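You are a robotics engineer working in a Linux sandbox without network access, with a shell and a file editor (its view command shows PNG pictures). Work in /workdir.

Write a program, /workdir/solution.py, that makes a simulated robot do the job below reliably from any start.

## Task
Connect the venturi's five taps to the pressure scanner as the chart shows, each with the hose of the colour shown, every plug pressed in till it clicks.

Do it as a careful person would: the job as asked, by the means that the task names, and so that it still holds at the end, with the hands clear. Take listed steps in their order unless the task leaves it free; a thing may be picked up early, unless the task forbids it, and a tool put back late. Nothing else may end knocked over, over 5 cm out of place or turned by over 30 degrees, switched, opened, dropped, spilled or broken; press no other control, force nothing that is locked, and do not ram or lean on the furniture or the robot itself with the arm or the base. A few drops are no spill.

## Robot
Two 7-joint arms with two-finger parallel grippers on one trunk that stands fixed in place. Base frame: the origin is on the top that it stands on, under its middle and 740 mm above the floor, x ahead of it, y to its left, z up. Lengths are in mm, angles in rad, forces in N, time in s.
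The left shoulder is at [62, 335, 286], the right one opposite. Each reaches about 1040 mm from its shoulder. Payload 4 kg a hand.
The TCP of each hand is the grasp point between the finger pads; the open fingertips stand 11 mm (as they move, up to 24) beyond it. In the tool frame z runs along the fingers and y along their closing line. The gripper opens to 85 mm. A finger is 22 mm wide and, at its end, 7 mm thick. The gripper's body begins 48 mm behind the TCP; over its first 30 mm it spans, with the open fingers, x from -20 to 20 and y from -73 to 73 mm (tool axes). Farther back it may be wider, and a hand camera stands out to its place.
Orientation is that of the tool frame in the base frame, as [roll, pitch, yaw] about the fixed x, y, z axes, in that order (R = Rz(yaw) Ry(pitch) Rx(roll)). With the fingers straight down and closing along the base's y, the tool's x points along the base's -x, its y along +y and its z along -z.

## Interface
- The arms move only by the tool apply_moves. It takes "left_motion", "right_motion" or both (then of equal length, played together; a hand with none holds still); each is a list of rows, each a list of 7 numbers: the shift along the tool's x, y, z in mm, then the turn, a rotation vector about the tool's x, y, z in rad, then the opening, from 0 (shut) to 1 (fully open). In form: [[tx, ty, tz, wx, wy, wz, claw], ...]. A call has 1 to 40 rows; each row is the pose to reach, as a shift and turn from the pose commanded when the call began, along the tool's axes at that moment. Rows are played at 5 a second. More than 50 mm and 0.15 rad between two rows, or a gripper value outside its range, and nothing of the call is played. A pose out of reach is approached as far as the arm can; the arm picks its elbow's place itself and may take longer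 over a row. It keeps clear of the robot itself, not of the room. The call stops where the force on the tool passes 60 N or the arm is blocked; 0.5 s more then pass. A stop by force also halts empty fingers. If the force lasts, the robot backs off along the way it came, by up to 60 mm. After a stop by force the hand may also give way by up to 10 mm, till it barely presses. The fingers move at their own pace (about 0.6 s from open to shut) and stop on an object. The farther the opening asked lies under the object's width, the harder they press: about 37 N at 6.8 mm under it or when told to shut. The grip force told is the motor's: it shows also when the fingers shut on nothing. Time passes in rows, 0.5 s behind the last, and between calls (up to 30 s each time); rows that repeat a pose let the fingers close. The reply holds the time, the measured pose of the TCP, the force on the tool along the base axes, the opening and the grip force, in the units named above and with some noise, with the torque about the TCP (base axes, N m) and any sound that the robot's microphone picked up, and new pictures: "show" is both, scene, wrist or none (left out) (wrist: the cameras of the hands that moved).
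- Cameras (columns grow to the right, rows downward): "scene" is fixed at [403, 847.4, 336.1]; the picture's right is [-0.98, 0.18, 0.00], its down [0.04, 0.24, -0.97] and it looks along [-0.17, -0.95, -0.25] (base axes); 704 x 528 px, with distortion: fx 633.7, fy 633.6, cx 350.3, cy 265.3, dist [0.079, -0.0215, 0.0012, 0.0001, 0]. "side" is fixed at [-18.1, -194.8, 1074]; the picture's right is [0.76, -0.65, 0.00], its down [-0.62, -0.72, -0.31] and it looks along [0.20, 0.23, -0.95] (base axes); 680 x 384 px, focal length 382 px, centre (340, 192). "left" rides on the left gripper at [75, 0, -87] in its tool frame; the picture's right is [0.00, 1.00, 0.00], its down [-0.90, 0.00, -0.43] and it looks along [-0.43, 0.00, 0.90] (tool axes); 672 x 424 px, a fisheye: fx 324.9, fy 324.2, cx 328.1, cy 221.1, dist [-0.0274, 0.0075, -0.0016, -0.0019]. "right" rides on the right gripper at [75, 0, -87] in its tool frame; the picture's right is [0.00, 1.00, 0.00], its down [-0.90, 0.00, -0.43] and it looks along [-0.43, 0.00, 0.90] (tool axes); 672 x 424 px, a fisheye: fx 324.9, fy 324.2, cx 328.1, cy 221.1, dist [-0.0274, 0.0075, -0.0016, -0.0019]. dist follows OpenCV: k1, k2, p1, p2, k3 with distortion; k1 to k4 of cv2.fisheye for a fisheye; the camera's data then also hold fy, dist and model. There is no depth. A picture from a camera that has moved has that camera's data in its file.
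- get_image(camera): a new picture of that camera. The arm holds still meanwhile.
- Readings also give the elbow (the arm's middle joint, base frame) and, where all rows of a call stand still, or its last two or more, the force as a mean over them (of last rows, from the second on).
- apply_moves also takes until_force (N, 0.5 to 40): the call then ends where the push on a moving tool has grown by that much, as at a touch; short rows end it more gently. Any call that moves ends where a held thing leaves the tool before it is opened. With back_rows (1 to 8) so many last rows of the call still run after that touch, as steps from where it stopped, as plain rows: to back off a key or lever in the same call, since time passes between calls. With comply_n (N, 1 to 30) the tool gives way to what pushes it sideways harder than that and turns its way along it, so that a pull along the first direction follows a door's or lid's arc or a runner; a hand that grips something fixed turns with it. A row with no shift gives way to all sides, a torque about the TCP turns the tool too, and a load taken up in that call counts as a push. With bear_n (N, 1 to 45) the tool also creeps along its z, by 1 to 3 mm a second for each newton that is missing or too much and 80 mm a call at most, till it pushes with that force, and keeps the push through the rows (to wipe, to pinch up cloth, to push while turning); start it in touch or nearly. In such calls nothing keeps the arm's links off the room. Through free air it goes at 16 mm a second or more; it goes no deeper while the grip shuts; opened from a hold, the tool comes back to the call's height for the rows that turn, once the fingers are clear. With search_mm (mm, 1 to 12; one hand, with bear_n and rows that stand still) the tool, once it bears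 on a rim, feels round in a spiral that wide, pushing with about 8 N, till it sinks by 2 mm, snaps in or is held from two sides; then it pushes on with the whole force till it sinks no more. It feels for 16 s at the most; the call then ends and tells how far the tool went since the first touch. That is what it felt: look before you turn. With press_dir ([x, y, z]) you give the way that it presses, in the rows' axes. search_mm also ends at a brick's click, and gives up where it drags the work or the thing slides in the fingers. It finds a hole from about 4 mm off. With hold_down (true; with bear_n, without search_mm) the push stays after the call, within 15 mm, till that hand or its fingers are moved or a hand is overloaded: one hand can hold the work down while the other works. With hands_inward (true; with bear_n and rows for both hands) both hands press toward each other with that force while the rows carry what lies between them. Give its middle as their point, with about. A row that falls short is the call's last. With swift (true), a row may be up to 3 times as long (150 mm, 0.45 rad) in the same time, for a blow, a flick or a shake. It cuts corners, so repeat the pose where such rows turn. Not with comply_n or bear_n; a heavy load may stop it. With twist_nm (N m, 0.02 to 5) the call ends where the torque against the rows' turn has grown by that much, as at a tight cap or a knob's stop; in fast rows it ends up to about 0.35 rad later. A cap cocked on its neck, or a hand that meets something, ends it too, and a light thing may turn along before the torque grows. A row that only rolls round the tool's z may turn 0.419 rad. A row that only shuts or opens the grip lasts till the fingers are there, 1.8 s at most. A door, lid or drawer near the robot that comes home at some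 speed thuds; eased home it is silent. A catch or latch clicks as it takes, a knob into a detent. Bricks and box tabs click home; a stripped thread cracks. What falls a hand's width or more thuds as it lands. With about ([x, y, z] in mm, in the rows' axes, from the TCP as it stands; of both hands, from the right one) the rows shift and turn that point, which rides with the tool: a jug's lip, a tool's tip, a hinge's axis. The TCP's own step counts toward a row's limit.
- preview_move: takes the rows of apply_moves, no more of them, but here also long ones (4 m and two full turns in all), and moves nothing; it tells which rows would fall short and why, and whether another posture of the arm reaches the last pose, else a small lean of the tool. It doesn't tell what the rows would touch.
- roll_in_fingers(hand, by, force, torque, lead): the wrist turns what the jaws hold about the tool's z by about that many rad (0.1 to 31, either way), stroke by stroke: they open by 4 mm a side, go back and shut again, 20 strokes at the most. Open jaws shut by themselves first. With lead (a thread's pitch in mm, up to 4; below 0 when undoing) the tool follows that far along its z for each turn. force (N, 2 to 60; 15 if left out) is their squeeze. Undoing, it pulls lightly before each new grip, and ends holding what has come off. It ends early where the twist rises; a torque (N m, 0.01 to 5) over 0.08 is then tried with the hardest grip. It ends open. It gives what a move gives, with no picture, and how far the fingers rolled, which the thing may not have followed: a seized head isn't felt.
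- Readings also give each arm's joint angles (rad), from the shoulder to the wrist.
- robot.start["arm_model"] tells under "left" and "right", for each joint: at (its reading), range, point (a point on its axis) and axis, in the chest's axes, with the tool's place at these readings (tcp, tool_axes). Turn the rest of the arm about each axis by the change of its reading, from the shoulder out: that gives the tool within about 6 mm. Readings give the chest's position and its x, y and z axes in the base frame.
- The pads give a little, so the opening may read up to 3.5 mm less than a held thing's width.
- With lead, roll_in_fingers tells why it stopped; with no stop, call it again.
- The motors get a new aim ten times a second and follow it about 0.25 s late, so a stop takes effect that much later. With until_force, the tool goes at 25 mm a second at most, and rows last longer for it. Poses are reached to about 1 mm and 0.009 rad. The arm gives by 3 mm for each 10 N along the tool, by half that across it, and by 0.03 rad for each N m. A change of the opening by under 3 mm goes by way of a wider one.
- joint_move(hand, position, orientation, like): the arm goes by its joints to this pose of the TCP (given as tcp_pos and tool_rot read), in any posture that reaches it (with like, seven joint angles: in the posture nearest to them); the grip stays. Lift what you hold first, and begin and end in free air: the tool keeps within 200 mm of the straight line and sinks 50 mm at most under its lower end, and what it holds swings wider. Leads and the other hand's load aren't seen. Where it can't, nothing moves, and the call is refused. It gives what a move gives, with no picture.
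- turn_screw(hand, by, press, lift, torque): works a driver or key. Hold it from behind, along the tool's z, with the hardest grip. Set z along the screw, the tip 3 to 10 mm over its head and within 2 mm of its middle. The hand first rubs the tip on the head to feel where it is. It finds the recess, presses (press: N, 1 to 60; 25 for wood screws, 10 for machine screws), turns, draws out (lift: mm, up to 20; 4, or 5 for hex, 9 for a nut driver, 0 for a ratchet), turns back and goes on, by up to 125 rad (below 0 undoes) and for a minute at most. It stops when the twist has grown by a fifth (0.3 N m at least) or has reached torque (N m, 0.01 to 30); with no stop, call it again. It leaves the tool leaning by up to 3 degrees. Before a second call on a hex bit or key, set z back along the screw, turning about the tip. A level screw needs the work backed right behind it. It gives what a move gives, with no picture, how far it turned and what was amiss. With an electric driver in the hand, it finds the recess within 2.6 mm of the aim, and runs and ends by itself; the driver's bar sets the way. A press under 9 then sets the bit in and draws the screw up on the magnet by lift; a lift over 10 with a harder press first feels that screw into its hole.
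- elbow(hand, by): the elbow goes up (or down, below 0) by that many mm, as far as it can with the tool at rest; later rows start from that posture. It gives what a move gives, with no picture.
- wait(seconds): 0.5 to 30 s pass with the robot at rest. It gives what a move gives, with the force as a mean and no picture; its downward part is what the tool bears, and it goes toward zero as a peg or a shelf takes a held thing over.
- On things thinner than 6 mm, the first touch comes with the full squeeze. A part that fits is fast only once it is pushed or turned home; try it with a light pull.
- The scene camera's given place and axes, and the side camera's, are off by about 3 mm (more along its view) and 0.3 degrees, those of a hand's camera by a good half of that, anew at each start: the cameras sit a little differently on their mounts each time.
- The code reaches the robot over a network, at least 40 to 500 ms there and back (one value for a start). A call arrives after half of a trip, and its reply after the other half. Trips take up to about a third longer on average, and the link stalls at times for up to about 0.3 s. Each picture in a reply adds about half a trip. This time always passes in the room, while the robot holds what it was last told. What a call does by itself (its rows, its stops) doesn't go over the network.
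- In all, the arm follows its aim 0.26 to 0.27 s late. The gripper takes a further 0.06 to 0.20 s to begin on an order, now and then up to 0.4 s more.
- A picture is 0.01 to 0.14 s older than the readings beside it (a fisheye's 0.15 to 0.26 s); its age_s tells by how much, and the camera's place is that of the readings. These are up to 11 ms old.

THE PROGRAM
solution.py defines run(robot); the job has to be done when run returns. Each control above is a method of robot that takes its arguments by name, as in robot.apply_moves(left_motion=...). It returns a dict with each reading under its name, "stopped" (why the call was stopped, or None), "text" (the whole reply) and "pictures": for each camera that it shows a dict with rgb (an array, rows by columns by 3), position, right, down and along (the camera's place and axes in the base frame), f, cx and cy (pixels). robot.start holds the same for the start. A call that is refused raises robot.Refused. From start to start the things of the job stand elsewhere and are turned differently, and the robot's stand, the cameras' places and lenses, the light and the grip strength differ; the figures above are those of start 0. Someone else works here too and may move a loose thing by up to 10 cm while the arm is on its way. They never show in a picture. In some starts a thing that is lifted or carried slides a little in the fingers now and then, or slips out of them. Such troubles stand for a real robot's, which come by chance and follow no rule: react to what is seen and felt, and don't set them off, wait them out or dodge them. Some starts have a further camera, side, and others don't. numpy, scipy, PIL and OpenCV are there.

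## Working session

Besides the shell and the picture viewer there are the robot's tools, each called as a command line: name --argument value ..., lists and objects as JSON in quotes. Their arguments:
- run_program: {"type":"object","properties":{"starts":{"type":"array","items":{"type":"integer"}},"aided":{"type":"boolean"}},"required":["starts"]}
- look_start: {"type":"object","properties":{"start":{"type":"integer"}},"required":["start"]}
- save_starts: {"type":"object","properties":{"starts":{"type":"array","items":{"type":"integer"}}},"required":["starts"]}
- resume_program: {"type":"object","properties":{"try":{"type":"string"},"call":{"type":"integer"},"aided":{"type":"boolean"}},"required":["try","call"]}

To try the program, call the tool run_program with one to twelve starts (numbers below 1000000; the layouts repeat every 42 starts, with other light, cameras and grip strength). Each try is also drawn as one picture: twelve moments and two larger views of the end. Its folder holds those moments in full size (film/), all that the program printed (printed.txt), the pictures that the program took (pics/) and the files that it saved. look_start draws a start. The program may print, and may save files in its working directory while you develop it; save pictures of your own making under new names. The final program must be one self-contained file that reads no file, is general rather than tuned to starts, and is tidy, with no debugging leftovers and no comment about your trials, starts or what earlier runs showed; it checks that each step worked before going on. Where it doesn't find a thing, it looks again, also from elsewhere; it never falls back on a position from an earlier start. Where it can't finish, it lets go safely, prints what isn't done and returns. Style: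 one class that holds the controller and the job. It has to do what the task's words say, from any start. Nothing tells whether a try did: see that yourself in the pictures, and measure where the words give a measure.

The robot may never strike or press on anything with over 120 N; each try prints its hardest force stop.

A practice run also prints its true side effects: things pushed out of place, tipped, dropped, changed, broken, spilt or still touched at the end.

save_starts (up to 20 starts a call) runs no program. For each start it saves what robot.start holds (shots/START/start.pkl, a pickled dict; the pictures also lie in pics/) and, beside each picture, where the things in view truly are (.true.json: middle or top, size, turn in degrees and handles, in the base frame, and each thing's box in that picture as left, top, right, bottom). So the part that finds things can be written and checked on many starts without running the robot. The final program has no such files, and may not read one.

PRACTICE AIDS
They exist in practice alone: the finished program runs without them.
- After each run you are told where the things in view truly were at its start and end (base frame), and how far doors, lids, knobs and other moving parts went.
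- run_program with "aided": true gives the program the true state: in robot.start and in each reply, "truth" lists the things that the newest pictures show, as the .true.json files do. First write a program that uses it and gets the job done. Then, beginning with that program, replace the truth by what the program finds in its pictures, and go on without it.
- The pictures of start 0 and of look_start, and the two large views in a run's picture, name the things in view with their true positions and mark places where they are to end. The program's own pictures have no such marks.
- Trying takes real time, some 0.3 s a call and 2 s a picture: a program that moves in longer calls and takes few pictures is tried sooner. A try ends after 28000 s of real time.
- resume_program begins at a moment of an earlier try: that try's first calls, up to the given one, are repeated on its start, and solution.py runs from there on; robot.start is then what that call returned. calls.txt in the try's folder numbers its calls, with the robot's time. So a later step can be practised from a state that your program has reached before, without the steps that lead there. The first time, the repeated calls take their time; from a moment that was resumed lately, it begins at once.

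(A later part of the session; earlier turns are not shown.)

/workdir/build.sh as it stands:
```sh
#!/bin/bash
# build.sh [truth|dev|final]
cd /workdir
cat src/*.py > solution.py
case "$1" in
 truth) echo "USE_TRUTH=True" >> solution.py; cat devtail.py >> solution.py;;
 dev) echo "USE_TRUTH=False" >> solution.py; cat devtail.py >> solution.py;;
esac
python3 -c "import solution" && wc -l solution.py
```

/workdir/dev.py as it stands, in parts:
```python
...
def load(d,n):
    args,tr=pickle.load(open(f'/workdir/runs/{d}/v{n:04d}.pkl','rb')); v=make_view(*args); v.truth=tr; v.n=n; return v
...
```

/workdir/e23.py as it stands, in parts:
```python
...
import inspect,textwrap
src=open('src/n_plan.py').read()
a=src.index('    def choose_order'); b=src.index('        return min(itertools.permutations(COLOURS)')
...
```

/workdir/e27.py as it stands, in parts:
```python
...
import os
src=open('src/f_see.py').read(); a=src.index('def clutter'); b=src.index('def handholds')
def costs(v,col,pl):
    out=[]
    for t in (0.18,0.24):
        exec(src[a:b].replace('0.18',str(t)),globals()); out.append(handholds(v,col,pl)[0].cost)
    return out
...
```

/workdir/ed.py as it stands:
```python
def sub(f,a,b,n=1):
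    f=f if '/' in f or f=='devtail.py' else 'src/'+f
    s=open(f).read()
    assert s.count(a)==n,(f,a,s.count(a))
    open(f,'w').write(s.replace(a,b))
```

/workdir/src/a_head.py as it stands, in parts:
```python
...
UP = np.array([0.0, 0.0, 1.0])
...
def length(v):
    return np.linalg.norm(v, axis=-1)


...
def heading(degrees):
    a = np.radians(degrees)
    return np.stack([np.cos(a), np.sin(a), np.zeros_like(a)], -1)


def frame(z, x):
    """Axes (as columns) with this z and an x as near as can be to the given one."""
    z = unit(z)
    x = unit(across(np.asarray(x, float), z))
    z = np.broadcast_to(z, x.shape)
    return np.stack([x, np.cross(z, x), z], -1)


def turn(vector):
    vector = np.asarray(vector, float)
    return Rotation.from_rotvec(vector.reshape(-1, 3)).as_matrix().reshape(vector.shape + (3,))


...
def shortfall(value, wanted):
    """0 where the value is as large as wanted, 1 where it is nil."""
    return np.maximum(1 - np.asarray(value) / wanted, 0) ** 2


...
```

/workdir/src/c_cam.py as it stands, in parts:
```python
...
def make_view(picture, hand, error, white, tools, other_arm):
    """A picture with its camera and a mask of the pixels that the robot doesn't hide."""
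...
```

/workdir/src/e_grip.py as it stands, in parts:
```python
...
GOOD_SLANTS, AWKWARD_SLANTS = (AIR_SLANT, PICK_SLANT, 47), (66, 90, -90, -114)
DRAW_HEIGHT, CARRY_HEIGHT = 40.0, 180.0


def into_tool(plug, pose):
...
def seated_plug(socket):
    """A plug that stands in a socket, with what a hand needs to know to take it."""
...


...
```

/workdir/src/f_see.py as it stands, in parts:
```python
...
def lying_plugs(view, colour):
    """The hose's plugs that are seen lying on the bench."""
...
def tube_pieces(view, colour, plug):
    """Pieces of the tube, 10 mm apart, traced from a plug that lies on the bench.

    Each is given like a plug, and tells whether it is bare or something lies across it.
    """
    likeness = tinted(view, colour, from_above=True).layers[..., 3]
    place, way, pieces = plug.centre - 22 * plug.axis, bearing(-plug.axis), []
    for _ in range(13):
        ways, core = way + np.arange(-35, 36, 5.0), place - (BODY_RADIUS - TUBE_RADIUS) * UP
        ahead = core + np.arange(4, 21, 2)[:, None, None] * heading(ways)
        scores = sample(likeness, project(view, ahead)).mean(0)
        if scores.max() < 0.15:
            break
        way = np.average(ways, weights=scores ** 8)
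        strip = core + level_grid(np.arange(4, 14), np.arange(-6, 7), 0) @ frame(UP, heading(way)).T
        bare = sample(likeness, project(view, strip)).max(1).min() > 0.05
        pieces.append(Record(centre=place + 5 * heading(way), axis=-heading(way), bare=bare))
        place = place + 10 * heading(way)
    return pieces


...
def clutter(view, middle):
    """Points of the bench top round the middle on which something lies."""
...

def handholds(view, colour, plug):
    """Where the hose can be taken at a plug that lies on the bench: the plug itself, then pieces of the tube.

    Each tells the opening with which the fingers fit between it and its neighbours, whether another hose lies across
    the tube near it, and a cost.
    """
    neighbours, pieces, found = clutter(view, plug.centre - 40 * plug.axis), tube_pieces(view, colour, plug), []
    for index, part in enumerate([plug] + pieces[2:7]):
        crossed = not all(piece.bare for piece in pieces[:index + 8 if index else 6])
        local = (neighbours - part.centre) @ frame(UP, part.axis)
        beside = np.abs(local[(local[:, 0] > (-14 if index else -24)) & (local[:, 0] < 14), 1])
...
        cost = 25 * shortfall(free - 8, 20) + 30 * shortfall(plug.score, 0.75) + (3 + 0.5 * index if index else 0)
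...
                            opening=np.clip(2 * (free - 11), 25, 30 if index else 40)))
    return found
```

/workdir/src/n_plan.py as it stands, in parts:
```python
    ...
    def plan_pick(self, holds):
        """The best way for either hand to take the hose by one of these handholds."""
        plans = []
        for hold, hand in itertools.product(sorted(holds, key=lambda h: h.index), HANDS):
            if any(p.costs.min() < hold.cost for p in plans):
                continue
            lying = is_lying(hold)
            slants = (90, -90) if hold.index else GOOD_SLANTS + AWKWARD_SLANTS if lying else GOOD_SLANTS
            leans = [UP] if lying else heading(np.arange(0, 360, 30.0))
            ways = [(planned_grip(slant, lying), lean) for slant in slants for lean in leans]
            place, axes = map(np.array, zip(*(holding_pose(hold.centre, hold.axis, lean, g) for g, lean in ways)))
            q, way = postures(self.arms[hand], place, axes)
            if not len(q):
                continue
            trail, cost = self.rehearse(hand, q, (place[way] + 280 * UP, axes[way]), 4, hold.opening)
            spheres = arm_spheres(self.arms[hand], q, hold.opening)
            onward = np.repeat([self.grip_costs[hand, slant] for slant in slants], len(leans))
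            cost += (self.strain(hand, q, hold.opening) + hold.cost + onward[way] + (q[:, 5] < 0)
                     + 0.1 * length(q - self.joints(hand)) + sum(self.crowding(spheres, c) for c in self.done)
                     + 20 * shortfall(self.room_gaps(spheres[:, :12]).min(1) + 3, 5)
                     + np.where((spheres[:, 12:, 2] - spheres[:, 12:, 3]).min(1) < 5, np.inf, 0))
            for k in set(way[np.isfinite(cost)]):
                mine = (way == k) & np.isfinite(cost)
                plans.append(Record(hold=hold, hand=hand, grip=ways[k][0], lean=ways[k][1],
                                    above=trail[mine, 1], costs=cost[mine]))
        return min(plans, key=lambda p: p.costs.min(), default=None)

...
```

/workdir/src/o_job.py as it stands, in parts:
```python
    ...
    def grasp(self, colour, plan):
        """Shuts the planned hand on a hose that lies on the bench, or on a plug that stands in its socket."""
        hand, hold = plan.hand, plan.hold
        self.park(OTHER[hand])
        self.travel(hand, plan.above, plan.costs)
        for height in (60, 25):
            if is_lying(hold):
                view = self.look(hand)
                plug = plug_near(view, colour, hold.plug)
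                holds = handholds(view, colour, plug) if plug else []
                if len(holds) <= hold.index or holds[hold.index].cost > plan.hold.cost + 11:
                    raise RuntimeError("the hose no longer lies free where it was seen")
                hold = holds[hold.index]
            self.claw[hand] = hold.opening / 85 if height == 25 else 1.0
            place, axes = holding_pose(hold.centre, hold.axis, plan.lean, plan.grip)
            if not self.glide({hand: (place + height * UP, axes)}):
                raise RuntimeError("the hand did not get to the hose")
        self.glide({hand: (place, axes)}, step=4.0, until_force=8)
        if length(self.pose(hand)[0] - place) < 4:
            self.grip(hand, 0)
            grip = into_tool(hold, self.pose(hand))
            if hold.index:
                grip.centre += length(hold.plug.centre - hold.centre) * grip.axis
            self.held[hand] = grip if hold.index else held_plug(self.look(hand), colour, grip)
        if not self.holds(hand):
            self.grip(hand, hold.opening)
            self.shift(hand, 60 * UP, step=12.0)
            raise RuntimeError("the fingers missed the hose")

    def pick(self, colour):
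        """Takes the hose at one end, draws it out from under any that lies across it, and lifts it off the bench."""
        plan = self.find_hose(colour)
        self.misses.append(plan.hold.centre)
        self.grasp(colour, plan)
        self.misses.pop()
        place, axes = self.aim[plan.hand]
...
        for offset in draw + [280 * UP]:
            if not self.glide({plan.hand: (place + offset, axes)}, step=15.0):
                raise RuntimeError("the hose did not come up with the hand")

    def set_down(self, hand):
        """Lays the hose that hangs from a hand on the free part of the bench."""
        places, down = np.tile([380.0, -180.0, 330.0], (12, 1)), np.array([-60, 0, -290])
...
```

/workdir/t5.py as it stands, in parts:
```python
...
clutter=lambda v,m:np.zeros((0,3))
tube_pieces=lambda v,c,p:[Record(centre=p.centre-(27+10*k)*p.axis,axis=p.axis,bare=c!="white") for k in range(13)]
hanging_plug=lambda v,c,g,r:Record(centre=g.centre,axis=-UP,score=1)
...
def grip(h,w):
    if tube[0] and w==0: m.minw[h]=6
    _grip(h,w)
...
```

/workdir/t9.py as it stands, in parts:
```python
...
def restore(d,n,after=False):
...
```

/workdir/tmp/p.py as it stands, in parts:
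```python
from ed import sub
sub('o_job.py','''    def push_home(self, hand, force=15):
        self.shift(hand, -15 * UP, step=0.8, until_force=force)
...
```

View /workdir/tmp/a.png

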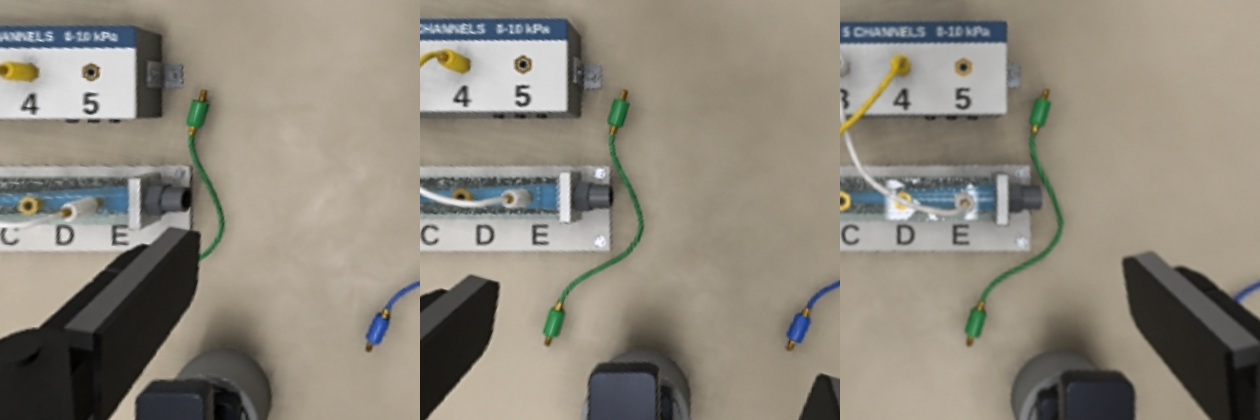

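```bash
cd /workdir && grep -ho "plan_pick.*-> {hold={[^}]*index=[0-9]" runs/02[0267]*/log.txt runs/018*/log.txt | grep -o "index=.$" | sort | uniq -c | tr '\n' ' '; grep -n "\.index\b\|index=" src/[efno]*.py | cut -c1-160; python3 - <<'E'
from ed import sub
s=open('src/f_see.py').read(); a=s.index('def handholds')
open('src/f_see.py','w').write(s[:a]+'''def handholds(view, colour, plug):
    """Where the hose can be taken at a plug on the bench: the plug itself, then pieces of the tube, also askew.

    Each tells how far behind the plug it is, the opening with which the fingers fit between it and its neighbours,
    whether another hose lies across the tube near it, and a cost.
    """
    neighbours, pieces, found = clutter(view, plug.centre - 60 * plug.axis), tube_pieces(view, colour, plug), []
    for part, behind, skew in [(plug, 0, 0)] + [(p, p.behind, skew) for p in pieces[1:] for skew in (0, -30, 30)]:
        offsets, axis = neighbours - part.centre, turn(np.radians(skew) * UP) @ part.axis
        local = offsets[np.abs(offsets @ np.cross(UP, part.axis)) > (9.5 if behind else 13.5)] @ frame(UP, axis)
        free = np.abs(local[(local[:, 0] > (-14 if behind else -24)) & (local[:, 0] < 14), 1]).min(initial=50.0)
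        cost = 25 * shortfall(free - 8, 20) + 30 * shortfall(plug.score, 0.75) + abs(skew) / 10
        cost += 3.5 + abs(behind - 47) / 20 + 5 * (behind > NEAR_END) if behind else 0
        found.append(Record(centre=part.centre, axis=axis, plug=plug, behind=behind, index=len(found), cost=cost,
                            crossed=not all(p.bare for p in pieces if p.behind < behind + 80),
                            opening=np.clip(2 * (free - 11), 30 if skew else 25, 30 if behind else 40)))
    return found
''')
sub('f_see.py','''    for _ in range(13):
        ways, core''','''    for behind in range(27, 150, 10):
        ways, core''')
sub('f_see.py','axis=-heading(way), bare=bare)','axis=-heading(way), behind=behind, bare=bare)')
sub('e_grip.py','axis=-UP, index=0, opening','axis=-UP, behind=0, opening')
sub('e_grip.py','''DRAW_HEIGHT, CARRY_HEIGHT = 40.0, 180.0
''','''DRAW_HEIGHT, CARRY_HEIGHT = 40.0, 180.0
NEAR_END = 70.0  # held no farther than this from one plug, the hose lets the other hang within reach
''')
sub('n_plan.py','sorted(holds, key=lambda h: h.index)','sorted(holds, key=lambda h: h.cost)')
sub('n_plan.py','(90, -90) if hold.index else','(90, -90) if hold.behind else')
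sub('o_job.py','''            if hold.index:
                grip.centre += length(hold.plug.centre - hold.centre) * grip.axis
            self.held[hand] = grip if hold.index else''','''            grip.centre += hold.behind * grip.axis
            self.held[hand] = grip if hold.behind else''')
sub('o_job.py','''        """Takes the hose at one end, draws it out from under any that lies across it, and lifts it off the bench."""
''','''        """Takes the hose at one end, draws it out from under any that lies across it, and lifts it off the bench.

        A hose that can only be taken by its middle is laid down again where there is more room.
        """
''')
sub('o_job.py','''                raise RuntimeError("the hose did not come up with the hand")
''','''                raise RuntimeError("the hose did not come up with the hand")
        if plan.hold.behind > NEAR_END:
            self.set_down(plan.hand)
''')
E
sed -i 's/axis=p.axis,bare=/axis=p.axis,behind=27+10*k,bare=/' t5.py; awk 'length>120{print FILENAME": "FNR}' src/*.py; ./build.sh dev
cat > e30.py <<'E'
from t9 import *
import t9,contextlib,io
d='029_start29'; j,m=restore(d,240)
for n in (239,246,255):
    v=make_view(*pickle.load(open(f'runs/{d}/v{n:04d}.pkl','rb'))[0]); v.n=n
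    with contextlib.redirect_stdout(io.StringIO()):
        hs=[h for p in lying_plugs(v,'green') for h in handholds(v,'green',p)]
        t=time.time(); best=j.plan_pick(hs); t=time.time()-t
        ps=[(h,j.plan_pick([h])) for h in hs]
    print(n,round(t,1),[(int(h.plug.centre[0]),h.behind,(h.index-1)%3,round(float(h.cost)),p.hand[0],round(float(p.costs.min()))) for h,p in ps if p])
E
python3 e30.py
```

```text
    312 index=0       9 index=1       2 index=3       3 index=4 src/e_grip.py:26:    return Record(centre=socket + BODY_HALF * UP, axis=-UP, index=0, opening=32.0, crossed=False, cost=0.0)
src/f_see.py:249:        found.append(Record(centre=part.centre, axis=part.axis, plug=plug, index=index, cost=cost, crossed=crossed,
src/n_plan.py:162:        for hold, hand in itertools.product(sorted(holds, key=lambda h: h.index), HANDS):
src/n_plan.py:166:            slants = (90, -90) if hold.index else GOOD_SLANTS + AWKWARD_SLANTS if lying else GOOD_SLANTS
src/o_job.py:103:                if len(holds) <= hold.index or holds[hold.index].cost > plan.hold.cost + 11:
src/o_job.py:105:                hold = holds[hold.index]
src/o_job.py:114:            if hold.index:
src/o_job.py:116:            self.held[hand] = grip if hold.index else held_plug(self.look(hand), colour, grip)
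1704 solution.pyTraceback (most recent call last):
  File "/workdir/e30.py", line 3, in <module>
    d='029_start29'; j,m=restore(d,240)
                         ~~~~~~~^^^^^^^
  File "/workdir/t9.py", line 7, in restore
    m=Mock(globals(),i); m.start['text']=m.r['text']=''; m.start['stopped']=m.r['stopped']=None
  File "/workdir/mock.py", line 6, in __init__
    s.G=G; s.start=pickle.load(open(f'/workdir/shots/{i}/start.pkl','rb')); s.r=dict(s.start)
                               ~~~~^^^^^^^^^^^^^^^^^^^^^^^^^^^^^^^^^^^^^^
FileNotFoundError: [Errno 2] No such file or directory: '/workdir/shots/29/start.pkl'
```

```bash
cd /workdir && ls && cat e30.py && cat t9.py && wc -l src/*.py && diff -r old/src028 src
```

```text
__pycache__
base.py
br.sh
brief.sh
build.sh
dev.py
devtail.py
e1.py
e10.py
e11.py
e12.py
e13.py
e14.py
e15.py
e16.py
e17.py
e18.py
e19.py
e2.py
e20.py
e21.py
e22.py
e23.py
e24.py
e25.py
e26.py
e27.py
e28.py
e29.py
e3.py
e30.py
e4.py
e5.py
e6.py
e7.py
e8.py
e9.py
ed.py
mock.py
mocks.sh
mont.py
old
pics
q.py
res.py
runs
seg.sh
shots
show.py
sliptail.py
solution.py
src
st1.py
st2.py
st3.py
st4.py
st5.py
st6.py
st7.py
st8.py
st9.py
start0
t1.py
t10.py
t11.py
t2.py
t3.py
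t4.py
t5.py
t6.py
t7.py
t8.py
t9.py
tmp
vw.py
from t9 import *
import t9,contextlib,io
d='029_start29'; j,m=restore(d,240)
for n in (239,246,255):
    v=make_view(*pickle.load(open(f'runs/{d}/v{n:04d}.pkl','rb'))[0]); v.n=n
    with contextlib.redirect_stdout(io.StringIO()):
        hs=[h for p in lying_plugs(v,'green') for h in handholds(v,'green',p)]
        t=time.time(); best=j.plan_pick(hs); t=time.time()-t
        ps=[(h,j.plan_pick([h])) for h in hs]
    print(n,round(t,1),[(int(h.plug.centre[0]),h.behind,(h.index-1)%3,round(float(h.cost)),p.hand[0],round(float(p.costs.min()))) for h,p in ps if p])
import sys,pickle,time
exec(open('solution.py').read())
from mock import *
SAVE=False
def restore(d,n,after=False):
    i=int(d.split('start')[1])%42
    m=Mock(globals(),i); m.start['text']=m.r['text']=''; m.start['stopped']=m.r['stopped']=None
    j=HoseJob(m)
    with open(f'runs/{d}/state.pkl','rb') as f:
        while 1:
            try: k,s,r=pickle.load(f)
            except EOFError: break
            if k<=n: state,R=s,r
    vars(j).update(state); m.r=dict(R,text='',stopped=None); j.reading=m.r; j.aim={h:j.pose(h) for h in HANDS}
    return j,m
def slack(self,hand,q,floor=TRAVEL_FLOOR):
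    arm, other, width = self.arms[hand], self.body(OTHER[hand]), self.width(hand)
    if self.held[OTHER[hand]]:
        other = np.vstack([other, hanging_spheres(*self.pose(OTHER[hand]), self.held[OTHER[hand]]) - [0, 0, 0, 25]])
    place, axes, points, _ = forward(arm, q)
    spheres = hand_spheres(place, axes, width)
    terms = [self.clearance(hand, q, width, other) - 20,self.clearance(hand, q, width) - 20,self.clearance(hand, q, width,self.body(OTHER[hand])) - 20, (spheres[..., 2] - spheres[..., 3]).min(1) - floor,
             (box_distance(spheres[..., :3], self.boxes[0]) - spheres[..., 3]).min(1) - 70,
             points[:, 3, 2] - 380, (70 if self.held[hand] else 100) - angle(axes[:, :, 2], -UP)]
    return np.stack(terms, 1)
if __name__=='__main__':
  for d,n,kind in (('015_start5',232,0),('015_start13',234,0),('015_start13',237,0),('015_start15',334,1),('015_start6',368,1)):
    j,m=restore(d,n); print(d,n,'start',j.pose('right')[0],j.joints('right'),slack(j,'right',j.joints('right')))
    if not kind: g=j.meeting.start['right']; print('  goal',forward(j.arms['right'],g)[0],g,slack(j,'right',g))
    res=[]
    for t in range(6):
        j,m=restore(d,n); j.random=np.random.default_rng(t); t0=time.time(); out=sys.stdout; sys.stdout=open('/dev/null','w'); c0=j.count
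        try:
            j.park('right') if kind else j.travel('right',g); r='ok%d'%(j.count-c0)
        except RuntimeError as e: r='FAIL'
        sys.stdout=out; res.append(f'{r} {time.time()-t0:.1f}')
    print('  ',res)
  108 src/a_head.py
  113 src/b_kin.py
   61 src/c_cam.py
  140 src/d_rig.py
  110 src/e_grip.py
  252 src/f_see.py
  226 src/m_ctl.py
  197 src/n_plan.py
  413 src/o_job.py
 1620 total
diff -r old/src028/e_grip.py src/e_grip.py
9a10
> NEAR_END = 70.0  # held no farther than this from one plug, the hose lets the other hang within reach
26c27
<     return Record(centre=socket + BODY_HALF * UP, axis=-UP, index=0, opening=32.0, crossed=False, cost=0.0)
---
>     return Record(centre=socket + BODY_HALF * UP, axis=-UP, behind=0, opening=32.0, crossed=False, cost=0.0)
diff -r old/src028/f_see.py src/f_see.py
162c162
<     for _ in range(13):
---
>     for behind in range(27, 150, 10):
171c171
<         pieces.append(Record(centre=place + 5 * heading(way), axis=-heading(way), bare=bare))
---
>         pieces.append(Record(centre=place + 5 * heading(way), axis=-heading(way), behind=behind, bare=bare))
237c237
<     """Where the hose can be taken at a plug that lies on the bench: the plug itself, then pieces of the tube.
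---
>     """Where the hose can be taken at a plug on the bench: the plug itself, then pieces of the tube, also askew.
239,240c239,240
<     Each tells the opening with which the fingers fit between it and its neighbours, whether another hose lies across
<     the tube near it, and a cost.
---
>     Each tells how far behind the plug it is, the opening with which the fingers fit between it and its neighbours,
>     whether another hose lies across the tube near it, and a cost.
242,250c242,251
<     neighbours, pieces, found = clutter(view, plug.centre - 40 * plug.axis), tube_pieces(view, colour, plug), []
<     for index, part in enumerate([plug] + pieces[2:7]):
<         crossed = not all(piece.bare for piece in pieces[:index + 8 if index else 6])
<         local = (neighbours - part.centre) @ frame(UP, part.axis)
<         beside = np.abs(local[(local[:, 0] > (-14 if index else -24)) & (local[:, 0] < 14), 1])
<         free = beside[beside > (9.5 if index else 13.5)].min(initial=50.0)
<         cost = 25 * shortfall(free - 8, 20) + 30 * shortfall(plug.score, 0.75) + (3 + 0.5 * index if index else 0)
<         found.append(Record(centre=part.centre, axis=part.axis, plug=plug, index=index, cost=cost, crossed=crossed,
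<                             opening=np.clip(2 * (free - 11), 25, 30 if index else 40)))
---
>     neighbours, pieces, found = clutter(view, plug.centre - 60 * plug.axis), tube_pieces(view, colour, plug), []
>     for part, behind, skew in [(plug, 0, 0)] + [(p, p.behind, skew) for p in pieces[1:] for skew in (0, -30, 30)]:
>         offsets, axis = neighbours - part.centre, turn(np.radians(skew) * UP) @ part.axis
>         local = offsets[np.abs(offsets @ np.cross(UP, part.axis)) > (9.5 if behind else 13.5)] @ frame(UP, axis)
>         free = np.abs(local[(local[:, 0] > (-14 if behind else -24)) & (local[:, 0] < 14), 1]).min(initial=50.0)
>         cost = 25 * shortfall(free - 8, 20) + 30 * shortfall(plug.score, 0.75) + abs(skew) / 10
>         cost += 3.5 + abs(behind - 47) / 20 + 5 * (behind > NEAR_END) if behind else 0
>         found.append(Record(centre=part.centre, axis=axis, plug=plug, behind=behind, index=len(found), cost=cost,
>                             crossed=not all(p.bare for p in pieces if p.behind < behind + 80),
>                             opening=np.clip(2 * (free - 11), 30 if skew else 25, 30 if behind else 40)))
diff -r old/src028/n_plan.py src/n_plan.py
162c162
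<         for hold, hand in itertools.product(sorted(holds, key=lambda h: h.index), HANDS):
---
>         for hold, hand in itertools.product(sorted(holds, key=lambda h: h.cost), HANDS):
166c166
<             slants = (90, -90) if hold.index else GOOD_SLANTS + AWKWARD_SLANTS if lying else GOOD_SLANTS
---
>             slants = (90, -90) if hold.behind else GOOD_SLANTS + AWKWARD_SLANTS if lying else GOOD_SLANTS
diff -r old/src028/o_job.py src/o_job.py
114,116c114,115
<             if hold.index:
<                 grip.centre += length(hold.plug.centre - hold.centre) * grip.axis
<             self.held[hand] = grip if hold.index else held_plug(self.look(hand), colour, grip)
---
>             grip.centre += hold.behind * grip.axis
>             self.held[hand] = grip if hold.behind else held_plug(self.look(hand), colour, grip)
123c122,125
<         """Takes the hose at one end, draws it out from under any that lies across it, and lifts it off the bench."""
---
>         """Takes the hose at one end, draws it out from under any that lies across it, and lifts it off the bench.
> 
>         A hose that can only be taken by its middle is laid down again where there is more room.
>         """
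132a135,136
>         if plan.hold.behind > NEAR_END:
>             self.set_down(plan.hand)
```

save_starts --starts '[29]'

```text
shots/29: start.pkl, pics/000_scene.true.json, pics/000_right.true.json, pics/000_left.true.json, pics/000_side.true.json
```

```bash
cd /workdir && ./build.sh dev && time python3 e30.py; cat src/o_job.py
```

```text
1704 solution.py
239 0.8 [(286, 37, 1, 7, 'r', 16)]
246 1.5 [(286, 37, 1, 7, 'r', 16), (80, 37, 1, 12, 'r', 22), (80, 87, 2, 35, 'r', 45)]
255 1.4 [(287, 37, 1, 7, 'r', 16), (80, 37, 1, 12, 'r', 21), (80, 87, 2, 32, 'r', 42)]

    # ------------------------------------------------ getting to know the bench

    def raise_hands(self):
        for back in (np.inf, 420):
            self.glide({h: (np.array([min(p[0], back), p[1], 400]), r) for h, (p, r) in self.aim.items()})

    def survey_chart(self):
        """Reads the chart and notes where it stands; gives {colour: (tap, port)}."""
        self.park("right")
        for x, y, z in ((320, 170, 470), (340, 260, 490), (300, 90, 470), (260, 190, 520), (400, 190, 520)):
            chart = read_chart(self.view_from("left", np.array([x, y, z]), [x + 210, y, 110], 0))
            if chart:
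                self.boxes[0] = chart_box(*chart[:2])
                return chart[2]
        raise RuntimeError("the chart could not be read")

    def survey_rig(self):
        """Finds the taps and the ports, and checks the hand cameras' mounts and colours against them."""
        views, rows = [], None
        for eye in ((290, 190, 430), (220, 90, 400), (330, 280, 400)):
            if rows is None:
                views.append(self.view_from("left", np.array(eye), [290, 170, 0]))
                rows = find_rows(views)
        if rows is None:
            raise RuntimeError("the venturi and the scanner were not found")
        middle = rows[:, :3].mean(0)
        for eyes in (((0, 130, 0), (-30, -110, 180)), ((-120, 20, 0), (40, -40, 90)), ((-90, 120, 0), (-90, -120, 0))):
            for hand, side in zip(HANDS, (1, -1)):
                self.park(OTHER[hand])
                views += [self.view_from(hand, middle + [x, side * y, 250], middle, top) for x, y, top in eyes]
            rows, errors, agreed = adjust_rows(views, rows)
            if np.sort(agreed.reshape(2, 5))[:, 1].min() >= 3:
                break
        else:
            raise RuntimeError("the sockets could not be measured")
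        self.mount_error = errors
        taps, ports = (row_points(*row) for row in rows)
        self.white = {h: scanner_white([v for v in views if v.hand == h], ports) for h in HANDS}
        axes = frame(UP, ports[2] - taps[2])
        self.boxes[1:] = [(taps[2] - 25 * UP, axes, np.array([25.0, 180.0, 28.0])),
                          (ports[2] - 25 * UP, axes, np.array([42.0, 150.0, 25.0]))]
        self.rig_box = middle * [1, 1, 0], axes, np.array([110.0, 190.0, 50.0])
        return taps, ports

    def survey(self):
        self.raise_hands()
        chart = self.survey_chart()
        taps, ports = self.survey_rig()
        self.sockets = {c: (taps[tap], ports[port]) for c, (tap, port) in chart.items()}

    def plugged_sockets(self):
        """Looks at the rig from three sides; gives for each hose the sockets in which its plugs stand."""
        middle = self.rig_box[0] + SOCKET_HEIGHT * UP
        self.park("right")
        views = [self.view_from("left", middle + eye, middle)
                 for eye in ([0, -190, 300], [-120, 0, 320], [0, 190, 300])]
        return {colour: [s for s in ends if np.mean([vacancy(v, colour, s) for v in views]) < 0.02]
                for colour, ends in self.sockets.items()}

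    # ------------------------------------------------ picking a hose up

    def holds(self, hand):
        """Whether the hand still has the hose between its fingers."""
        least, most = (2.5, 9.0) if self.held[hand] and by_tube(self.held[hand]) else (13.0, 18.5)
        if not least < self.width(hand) < most:
            self.held[hand] = None
        return self.held[hand] is not None

    def find_hose(self, colour):
        """Looks for the hose till a good place is found to take it by; gives the plan for that."""
        if self.latched > 2 * len(self.done):
            plan = self.plan_pick(map(seated_plug, self.plugged_sockets()[colour]))
            if plan:
                return plan
        plans, seen = [], []
        for hand, x, y in LOOKOUTS:
            self.park(OTHER[hand])
            view = self.view_from(hand, np.array([x, y, 440]), [x, y, 0])
            plugs = lying_plugs(view, colour)
            holds = [hold for plug in plugs for hold in handholds(view, colour, plug)]
            for hold in holds:
                hold.cost += 3 * hold.crossed + 4 * sum(length(hold.centre - p) < 20 for p in self.misses)
            plans += filter(None, [self.plan_pick(holds)])
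            seen += [plug.centre for plug in plugs if plug.score > 0.6]
            both_ends = any(length(a - b) > 40 for a, b in itertools.combinations(seen, 2))
            if any(p.costs.min() < 5 * len(plans) + 10 * both_ends for p in plans):
                break
        if not plans:
            raise RuntimeError("the hose was not found where a hand can take it")
        return min(plans, key=lambda p: p.costs.min())

    def grasp(self, colour, plan):
        """Shuts the planned hand on a hose that lies on the bench, or on a plug that stands in its socket."""
        hand, hold = plan.hand, plan.hold
        self.park(OTHER[hand])
        self.travel(hand, plan.above, plan.costs)
        for height in (60, 25):
            if is_lying(hold):
                view = self.look(hand)
                plug = plug_near(view, colour, hold.plug)
                holds = handholds(view, colour, plug) if plug else []
                if len(holds) <= hold.index or holds[hold.index].cost > plan.hold.cost + 11:
                    raise RuntimeError("the hose no longer lies free where it was seen")
                hold = holds[hold.index]
            self.claw[hand] = hold.opening / 85 if height == 25 else 1.0
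            place, axes = holding_pose(hold.centre, hold.axis, plan.lean, plan.grip)
            if not self.glide({hand: (place + height * UP, axes)}):
                raise RuntimeError("the hand did not get to the hose")
        self.glide({hand: (place, axes)}, step=4.0, until_force=8)
        if length(self.pose(hand)[0] - place) < 4:
            self.grip(hand, 0)
            grip = into_tool(hold, self.pose(hand))
            grip.centre += hold.behind * grip.axis
            self.held[hand] = grip if hold.behind else held_plug(self.look(hand), colour, grip)
        if not self.holds(hand):
            self.grip(hand, hold.opening)
            self.shift(hand, 60 * UP, step=12.0)
            raise RuntimeError("the fingers missed the hose")

    def pick(self, colour):
        """Takes the hose at one end, draws it out from under any that lies across it, and lifts it off the bench.

        A hose that can only be taken by its middle is laid down again where there is more room.
        """
        plan = self.find_hose(colour)
        self.misses.append(plan.hold.centre)
        self.grasp(colour, plan)
        self.misses.pop()
        place, axes = self.aim[plan.hand]
        draw = self.plan_draw(plan.hand, plan.hold.axis) if plan.hold.crossed else []
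        for offset in draw + [280 * UP]:
            if not self.glide({plan.hand: (place + offset, axes)}, step=15.0):
                raise RuntimeError("the hose did not come up with the hand")
        if plan.hold.behind > NEAR_END:
            self.set_down(plan.hand)

    def set_down(self, hand):
        """Lays the hose that hangs from a hand on the free part of the bench."""
        places, down = np.tile([380.0, -180.0, 330.0], (12, 1)), np.array([-60, 0, -290])
        q, pose = postures(self.arms[hand], places, frame(-UP, heading(np.arange(-90, 90, 15.0))), (0,))
        cost = self.rehearse(hand, q, (places[pose] + down, forward(self.arms[hand], q)[1]), 3)[1]
        self.park(OTHER[hand])
        self.travel(hand, q[np.isfinite(cost)], cost[np.isfinite(cost)], floor=HANGING_FLOOR)
        self.shift(hand, down, step=12.0, until_force=6)
        self.held[hand] = None
        self.grip(hand, 40)
        self.withdraw()

    # ------------------------------------------------ taking the other end

    def measure_grip(self, colour, hand):
        if not self.holds(hand):
            raise RuntimeError(f"the hose slipped out of the {hand} hand")
        if not by_tube(self.held[hand]):
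            self.held[hand] = held_plug(self.look(hand), colour, self.held[hand]) or self.held[hand]

    def let_go(self, hand):
        """Opens one of two hands that hold a hose, so that it hangs from the other."""
        keeper = OTHER[hand]
        (place, axes), (kept, kept_axes) = self.aim[hand], self.aim[keeper]
        away = unit((place - kept) * [1, 1, 0])
        if kept[2] < 300:
            self.glide({keeper: (np.r_[kept[:2], 300], kept_axes), hand: (np.r_[(place + 30 * away)[:2], 330], axes)})
        self.held[hand] = None
        self.grip(hand, 85)
        self.shift(hand, 50 * away - 50 * axes[:, 2])

    def watch_hanging(self, colour, taker, guess, reach):
        """The hanging plug at rest, else the middle of its swing. From afar, it also looks from beside and above."""
        holder, side = OTHER[taker], self.aim[taker][1][:, 1]
        steps = [50 * side, -100 * side, 50 * side + 45 * UP] if reach > 50 else []
        swing = []
        for _ in range(9):
            if not self.holds(holder):
                raise RuntimeError(f"the hose slipped out of the {holder} hand")
            plug = hanging_plug(self.look(taker), colour, guess, reach)
            if steps and not (plug and plug.score > 0.54):
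                self.shift(taker, steps.pop(0))
            elif not plug:
                raise RuntimeError("the hanging plug was not found")
            elif length(plug.centre - guess.centre) < min(0.15 * reach, 16):
                return plug
            else:
                guess = plug
                swing.append([plug.centre, plug.axis])
                self.call("wait", seconds=0.5)
        centre, axis = np.mean(swing, 0)
        return Record(centre=centre, axis=unit(axis))

    def meet(self, colour, holder, meeting):
        """Brings the free hand in front of the plug that hangs from the other; gives that plug."""
        taker, self.meeting = OTHER[holder], meeting
        if self.setbacks or self.clearance(holder, meeting.start[holder], 20.0, self.body(taker)) < 100:
            self.park(taker)
        self.travel(holder, meeting.start[holder], floor=HANGING_FLOOR)
        self.travel(taker, meeting.start[taker])
        return self.watch_hanging(colour, taker, Record(centre=meeting.spot, axis=-UP), 150)

    def take_other_end(self, colour, holder):
        """The free hand takes the plug that hangs from the other."""
        taker = OTHER[holder]
        self.measure_grip(colour, holder)
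        meeting = self.plan_meeting(colour, holder, self.held[holder], likely_hanging(self.held[holder]))
        if not meeting:
            raise RuntimeError("no way to bring both hands to the sockets")
        plug = self.meet(colour, holder, meeting)
        if tilt_cost(plug.axis, meeting.yaw) > 5 or length(plug.centre - meeting.spot) > 110:
            better = self.plan_meeting(colour, holder, self.held[holder], into_tool(plug, self.pose(holder)))
            plug = self.meet(colour, holder, better) if better else plug
        self.shift(holder, self.meeting.spot - plug.centre, step=8.0)
        plug.centre = self.meeting.spot
        for distance, reach in ((45, 40), (0, 25), (0, 15)):
            plug = self.watch_hanging(colour, taker, plug, reach)
            grip, pose = catching_pose(plug, self.meeting.yaw)
            if not self.glide({taker: standoff(pose, distance)}, step=15.0):
                raise RuntimeError("the hand did not get to the hanging plug")
        self.grip(taker, 0)
        self.held[taker] = held_plug(self.look(taker), colour, grip)
        if not self.holds(taker):
            self.grip(taker, 85)
            self.glide({taker: standoff(self.aim[taker], 90)})
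            raise RuntimeError("the fingers missed the hanging plug")
        self.measure_grip(colour, holder)

    # ------------------------------------------------ plugging in

    def over_socket(self, hand, height):
        """The pose that holds the hand's plug this far above its seat."""
        centre = self.meeting.socket[hand] + (BODY_HALF + height) * UP
        return holding_pose(centre, -UP, heading(self.meeting.lean[hand]), self.held[hand])

    def height_of(self, hand):
        """How far the hand's plug is above its seat."""
        if not self.holds(hand):
            raise RuntimeError(f"the hose slipped out of the {hand} hand")
        return out_of_tool(self.held[hand], self.pose(hand)).centre[2] - BODY_HALF - self.meeting.socket[hand][2]

    def push_home(self, hand):
        """Pushes on a plug that stands in its socket, and harder if it doesn't click."""
        before = self.latched
        for force in (15, 26):
            if self.latched <= before:
                self.shift(hand, -15 * UP, step=0.8, until_force=force)

    def press_in(self, colour, hand):
        """Presses the hand's plug into its socket, down to its seat; tells whether it clicked."""
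        for offset, rim in ((0.0, 8.5), (-1.5, 5.0), (1.5, 5.0)):
            if offset:
                self.glide({hand: self.over_socket(hand, 25)}, step=8.0)
            self.measure_grip(colour, hand)
            if not grip_is_good(self.held[hand]):
                break
            place, axes = self.over_socket(hand, 16)
            before = self.latched
            if not self.glide({hand: (place + offset * heading(self.meeting.lean[hand]), axes)}, step=5.0):
                break
            self.shift(hand, -22 * UP, step=1.2, until_force=6)
            if self.latched <= before and self.height_of(hand) > rim:
                self.play({hand: [self.aim[hand]] * 10}, bear_n=16, search_mm=4, press_dir=(-UP @ axes).tolist())
            if self.latched <= before and self.height_of(hand) <= 8.5:
                self.push_home(hand)
            if self.latched > before and self.height_of(hand) > 1:
                self.shift(hand, -10 * UP, step=0.8, until_force=18)
            if self.latched > before:
                return True
        return False

    def leave_plug(self, colour, hand):
        """Opens a hand on its seated plug and draws it back. If the hose has caught on a knuckle, rolls it off."""
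        self.held[hand] = None
        self.grip(hand, 30)
        place, axes = self.aim[hand]
        side = np.sign((np.mean(self.sockets[colour], 0) - place) @ axes[:, 1])
        places = place + 60 * UP - np.outer([45, 25, 10], unit(axes[:, 2] * [1, 1, 0]))
        for roll in (0.0, 0.5, 0.8, 1.1):
            rolled = axes @ turn(-side * roll * UP)
            cost = self.rehearse(hand, self.joints(hand).repeat(3, 0), (places, rolled), 2)[1]
            if roll and np.isinf(cost).all():
                return
            if roll:
                self.claw[hand] = 45 / 85
                self.glide({hand: (place + 12 * UP, rolled)}, until_force=10)
            goal = places[np.argmin(np.minimum(cost, [30, 20, 10]) + [0, 1, 2])]
            if self.glide({hand: (goal, rolled)}, step=4.0, until_force=5):
                return

    def plug_in(self, colour):
        """Carries both plugs to their sockets and presses them in; an end that is held badly is let go instead."""
        worst = min(self.meeting.socket, key=lambda h: bool(grip_is_good(self.held[h])))
        plans = grip_is_good(self.held[worst]) and [p for d in DETOURS for p in self.plan_carries(self.meeting, d)]
        if not plans:
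            self.let_go(worst)
            return
        plan = min(plans, key=lambda p: p.cost)
        self.meeting.lean, way_back = plan.lean, []
        way = [{h: (place + plan.detour, axes) for h, (place, axes) in self.aim.items()}] if any(plan.detour) else []
        way += [{h: self.over_socket(h, z) for h in HANDS} for z in (CARRY_HEIGHT - BODY_HALF - SOCKET_HEIGHT, 30)]
        for poses in way:
            way_back.insert(0, dict(self.aim))
            if not self.glide(poses, step=18.0):
                raise RuntimeError("the hands were stopped on their way to the sockets")
            if not all(map(self.holds, HANDS)):
                raise RuntimeError("a plug slipped out on the way to the sockets")
        before, sockets = self.latched, self.meeting.socket
        hands = sorted(HANDS, key=lambda h: snag_cost(plan.lean[h], sockets[h], sockets[OTHER[h]]))
        for hand in hands:
            if not self.press_in(colour, hand):
                if all(self.glide(poses, step=15.0) for poses in way_back) and all(map(self.holds, HANDS)):
                    self.let_go(hand)
                raise RuntimeError(f"the plug in the {hand} hand did not click")
        for hand in hands:
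            if self.latched < before + 2:
                self.push_home(hand)
        self.done.append(colour)
        for hand in hands:
            self.leave_plug(colour, hand)
        self.withdraw()

    def withdraw(self):
        """Raises both hands clear of the hoses, then opens those that are empty."""
        rise = max([0] + [380 - self.aim[h][0][2] for h in HANDS if self.holds(h)])
        goals = {h: (p + UP * (rise if self.held[h] else 250 - p[2]), r) for h, (p, r) in self.aim.items()}
        goals = {h: goal for h, goal in goals.items() if goal[0][2] > self.aim[h][0][2]}
        if goals:
            self.glide(goals, step=20.0)
        shut = [h for h in HANDS if not self.holds(h) and self.claw[h] < 1]
        if shut:
            self.claw.update(dict.fromkeys(shut, 1.0))
            self.play({h: [self.aim[h]] for h in shut})

    # ------------------------------------------------ the whole job

    def attempt(self, step, *arguments):
        """Does a step and tells whether it worked; if not, says why and brings the hands clear."""
        try:
            step(*arguments)
        except (RuntimeError, ValueError, self.robot.Refused) as trouble:
            print("Setback:", trouble)
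            self.setbacks += 1
            self.withdraw()
            return False
        return True

    def advance(self, colour):
        """Does the next step for a hose, going by how many hands hold it."""
        holders = [h for h in HANDS if self.holds(h)]
        if not holders:
            self.pick(colour)
        elif len(holders) == 1:
            self.take_other_end(colour, *holders)
        else:
            self.plug_in(colour)

    def connect(self, colour):
        """Works on one hose till it is connected. After every second setback it is laid down and taken up anew."""
        self.setbacks, self.misses = 0, []
        self.grip_costs = self.rate_grips(colour)
        for _ in range(18):
            if not self.attempt(self.advance, colour) and self.setbacks % 2 == 0:
                self.attempt(self.empty_hands)
            if colour in self.done or self.setbacks > 5:
                break
        if not any(self.attempt(self.empty_hands) for _ in range(3)):
            raise RuntimeError(f"the {colour} hose could not be laid down")

    def empty_hands(self):
        if all(map(self.holds, HANDS)):
            self.let_go("left")
        for hand in filter(self.holds, HANDS):
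            self.set_down(hand)

    def check_plugs(self):
        """Strikes off the hoses with a plug that came out, and presses on the plugs if one has only come loose."""
        plugged = self.plugged_sockets()
        standing = sum(len(plugged[c]) for c in self.done)
        self.done = [c for c in self.done if len(plugged[c]) == 2]
        for colour in self.done[::-1]:
            for socket in self.sockets[colour]:
                plan = self.latched < standing and self.plan_pick([seated_plug(socket)])
                if plan:
                    self.grasp(colour, plan)
                    self.push_home(plan.hand)
                    self.leave_plug(colour, plan.hand)
                    self.withdraw()
        self.latched = max(self.latched, standing)

    def connect_all(self):
        order, failures = self.choose_order(), dict.fromkeys(COLOURS, 0)
        for turns in range(12):
            waiting = [c for c in order if c not in self.done and failures[c] < 3]
            if not waiting:
                return
            if turns:
                self.attempt(self.survey_chart)
            colour = min(waiting, key=failures.get)
            self.connect(colour)
            failures[colour] += colour not in self.done
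            if len(self.done) == len(COLOURS) or self.latched < 2 * len(self.done):
                self.attempt(self.check_plugs)

    def run(self):
        if any(self.attempt(self.survey) for _ in range(3)):
            self.attempt(self.connect_all)
        if self.attempt(self.empty_hands):
            for hand in HANDS:
                self.attempt(self.park, hand)
        undone = [c for c in COLOURS if c not in self.done]
        print("Not connected: " + ", ".join(undone) if undone else "All five hoses are connected.")


def run(robot):
    HoseJob(robot).run()
real	0m13.204s
user	0m12.712s
sys	0m0.270s
```

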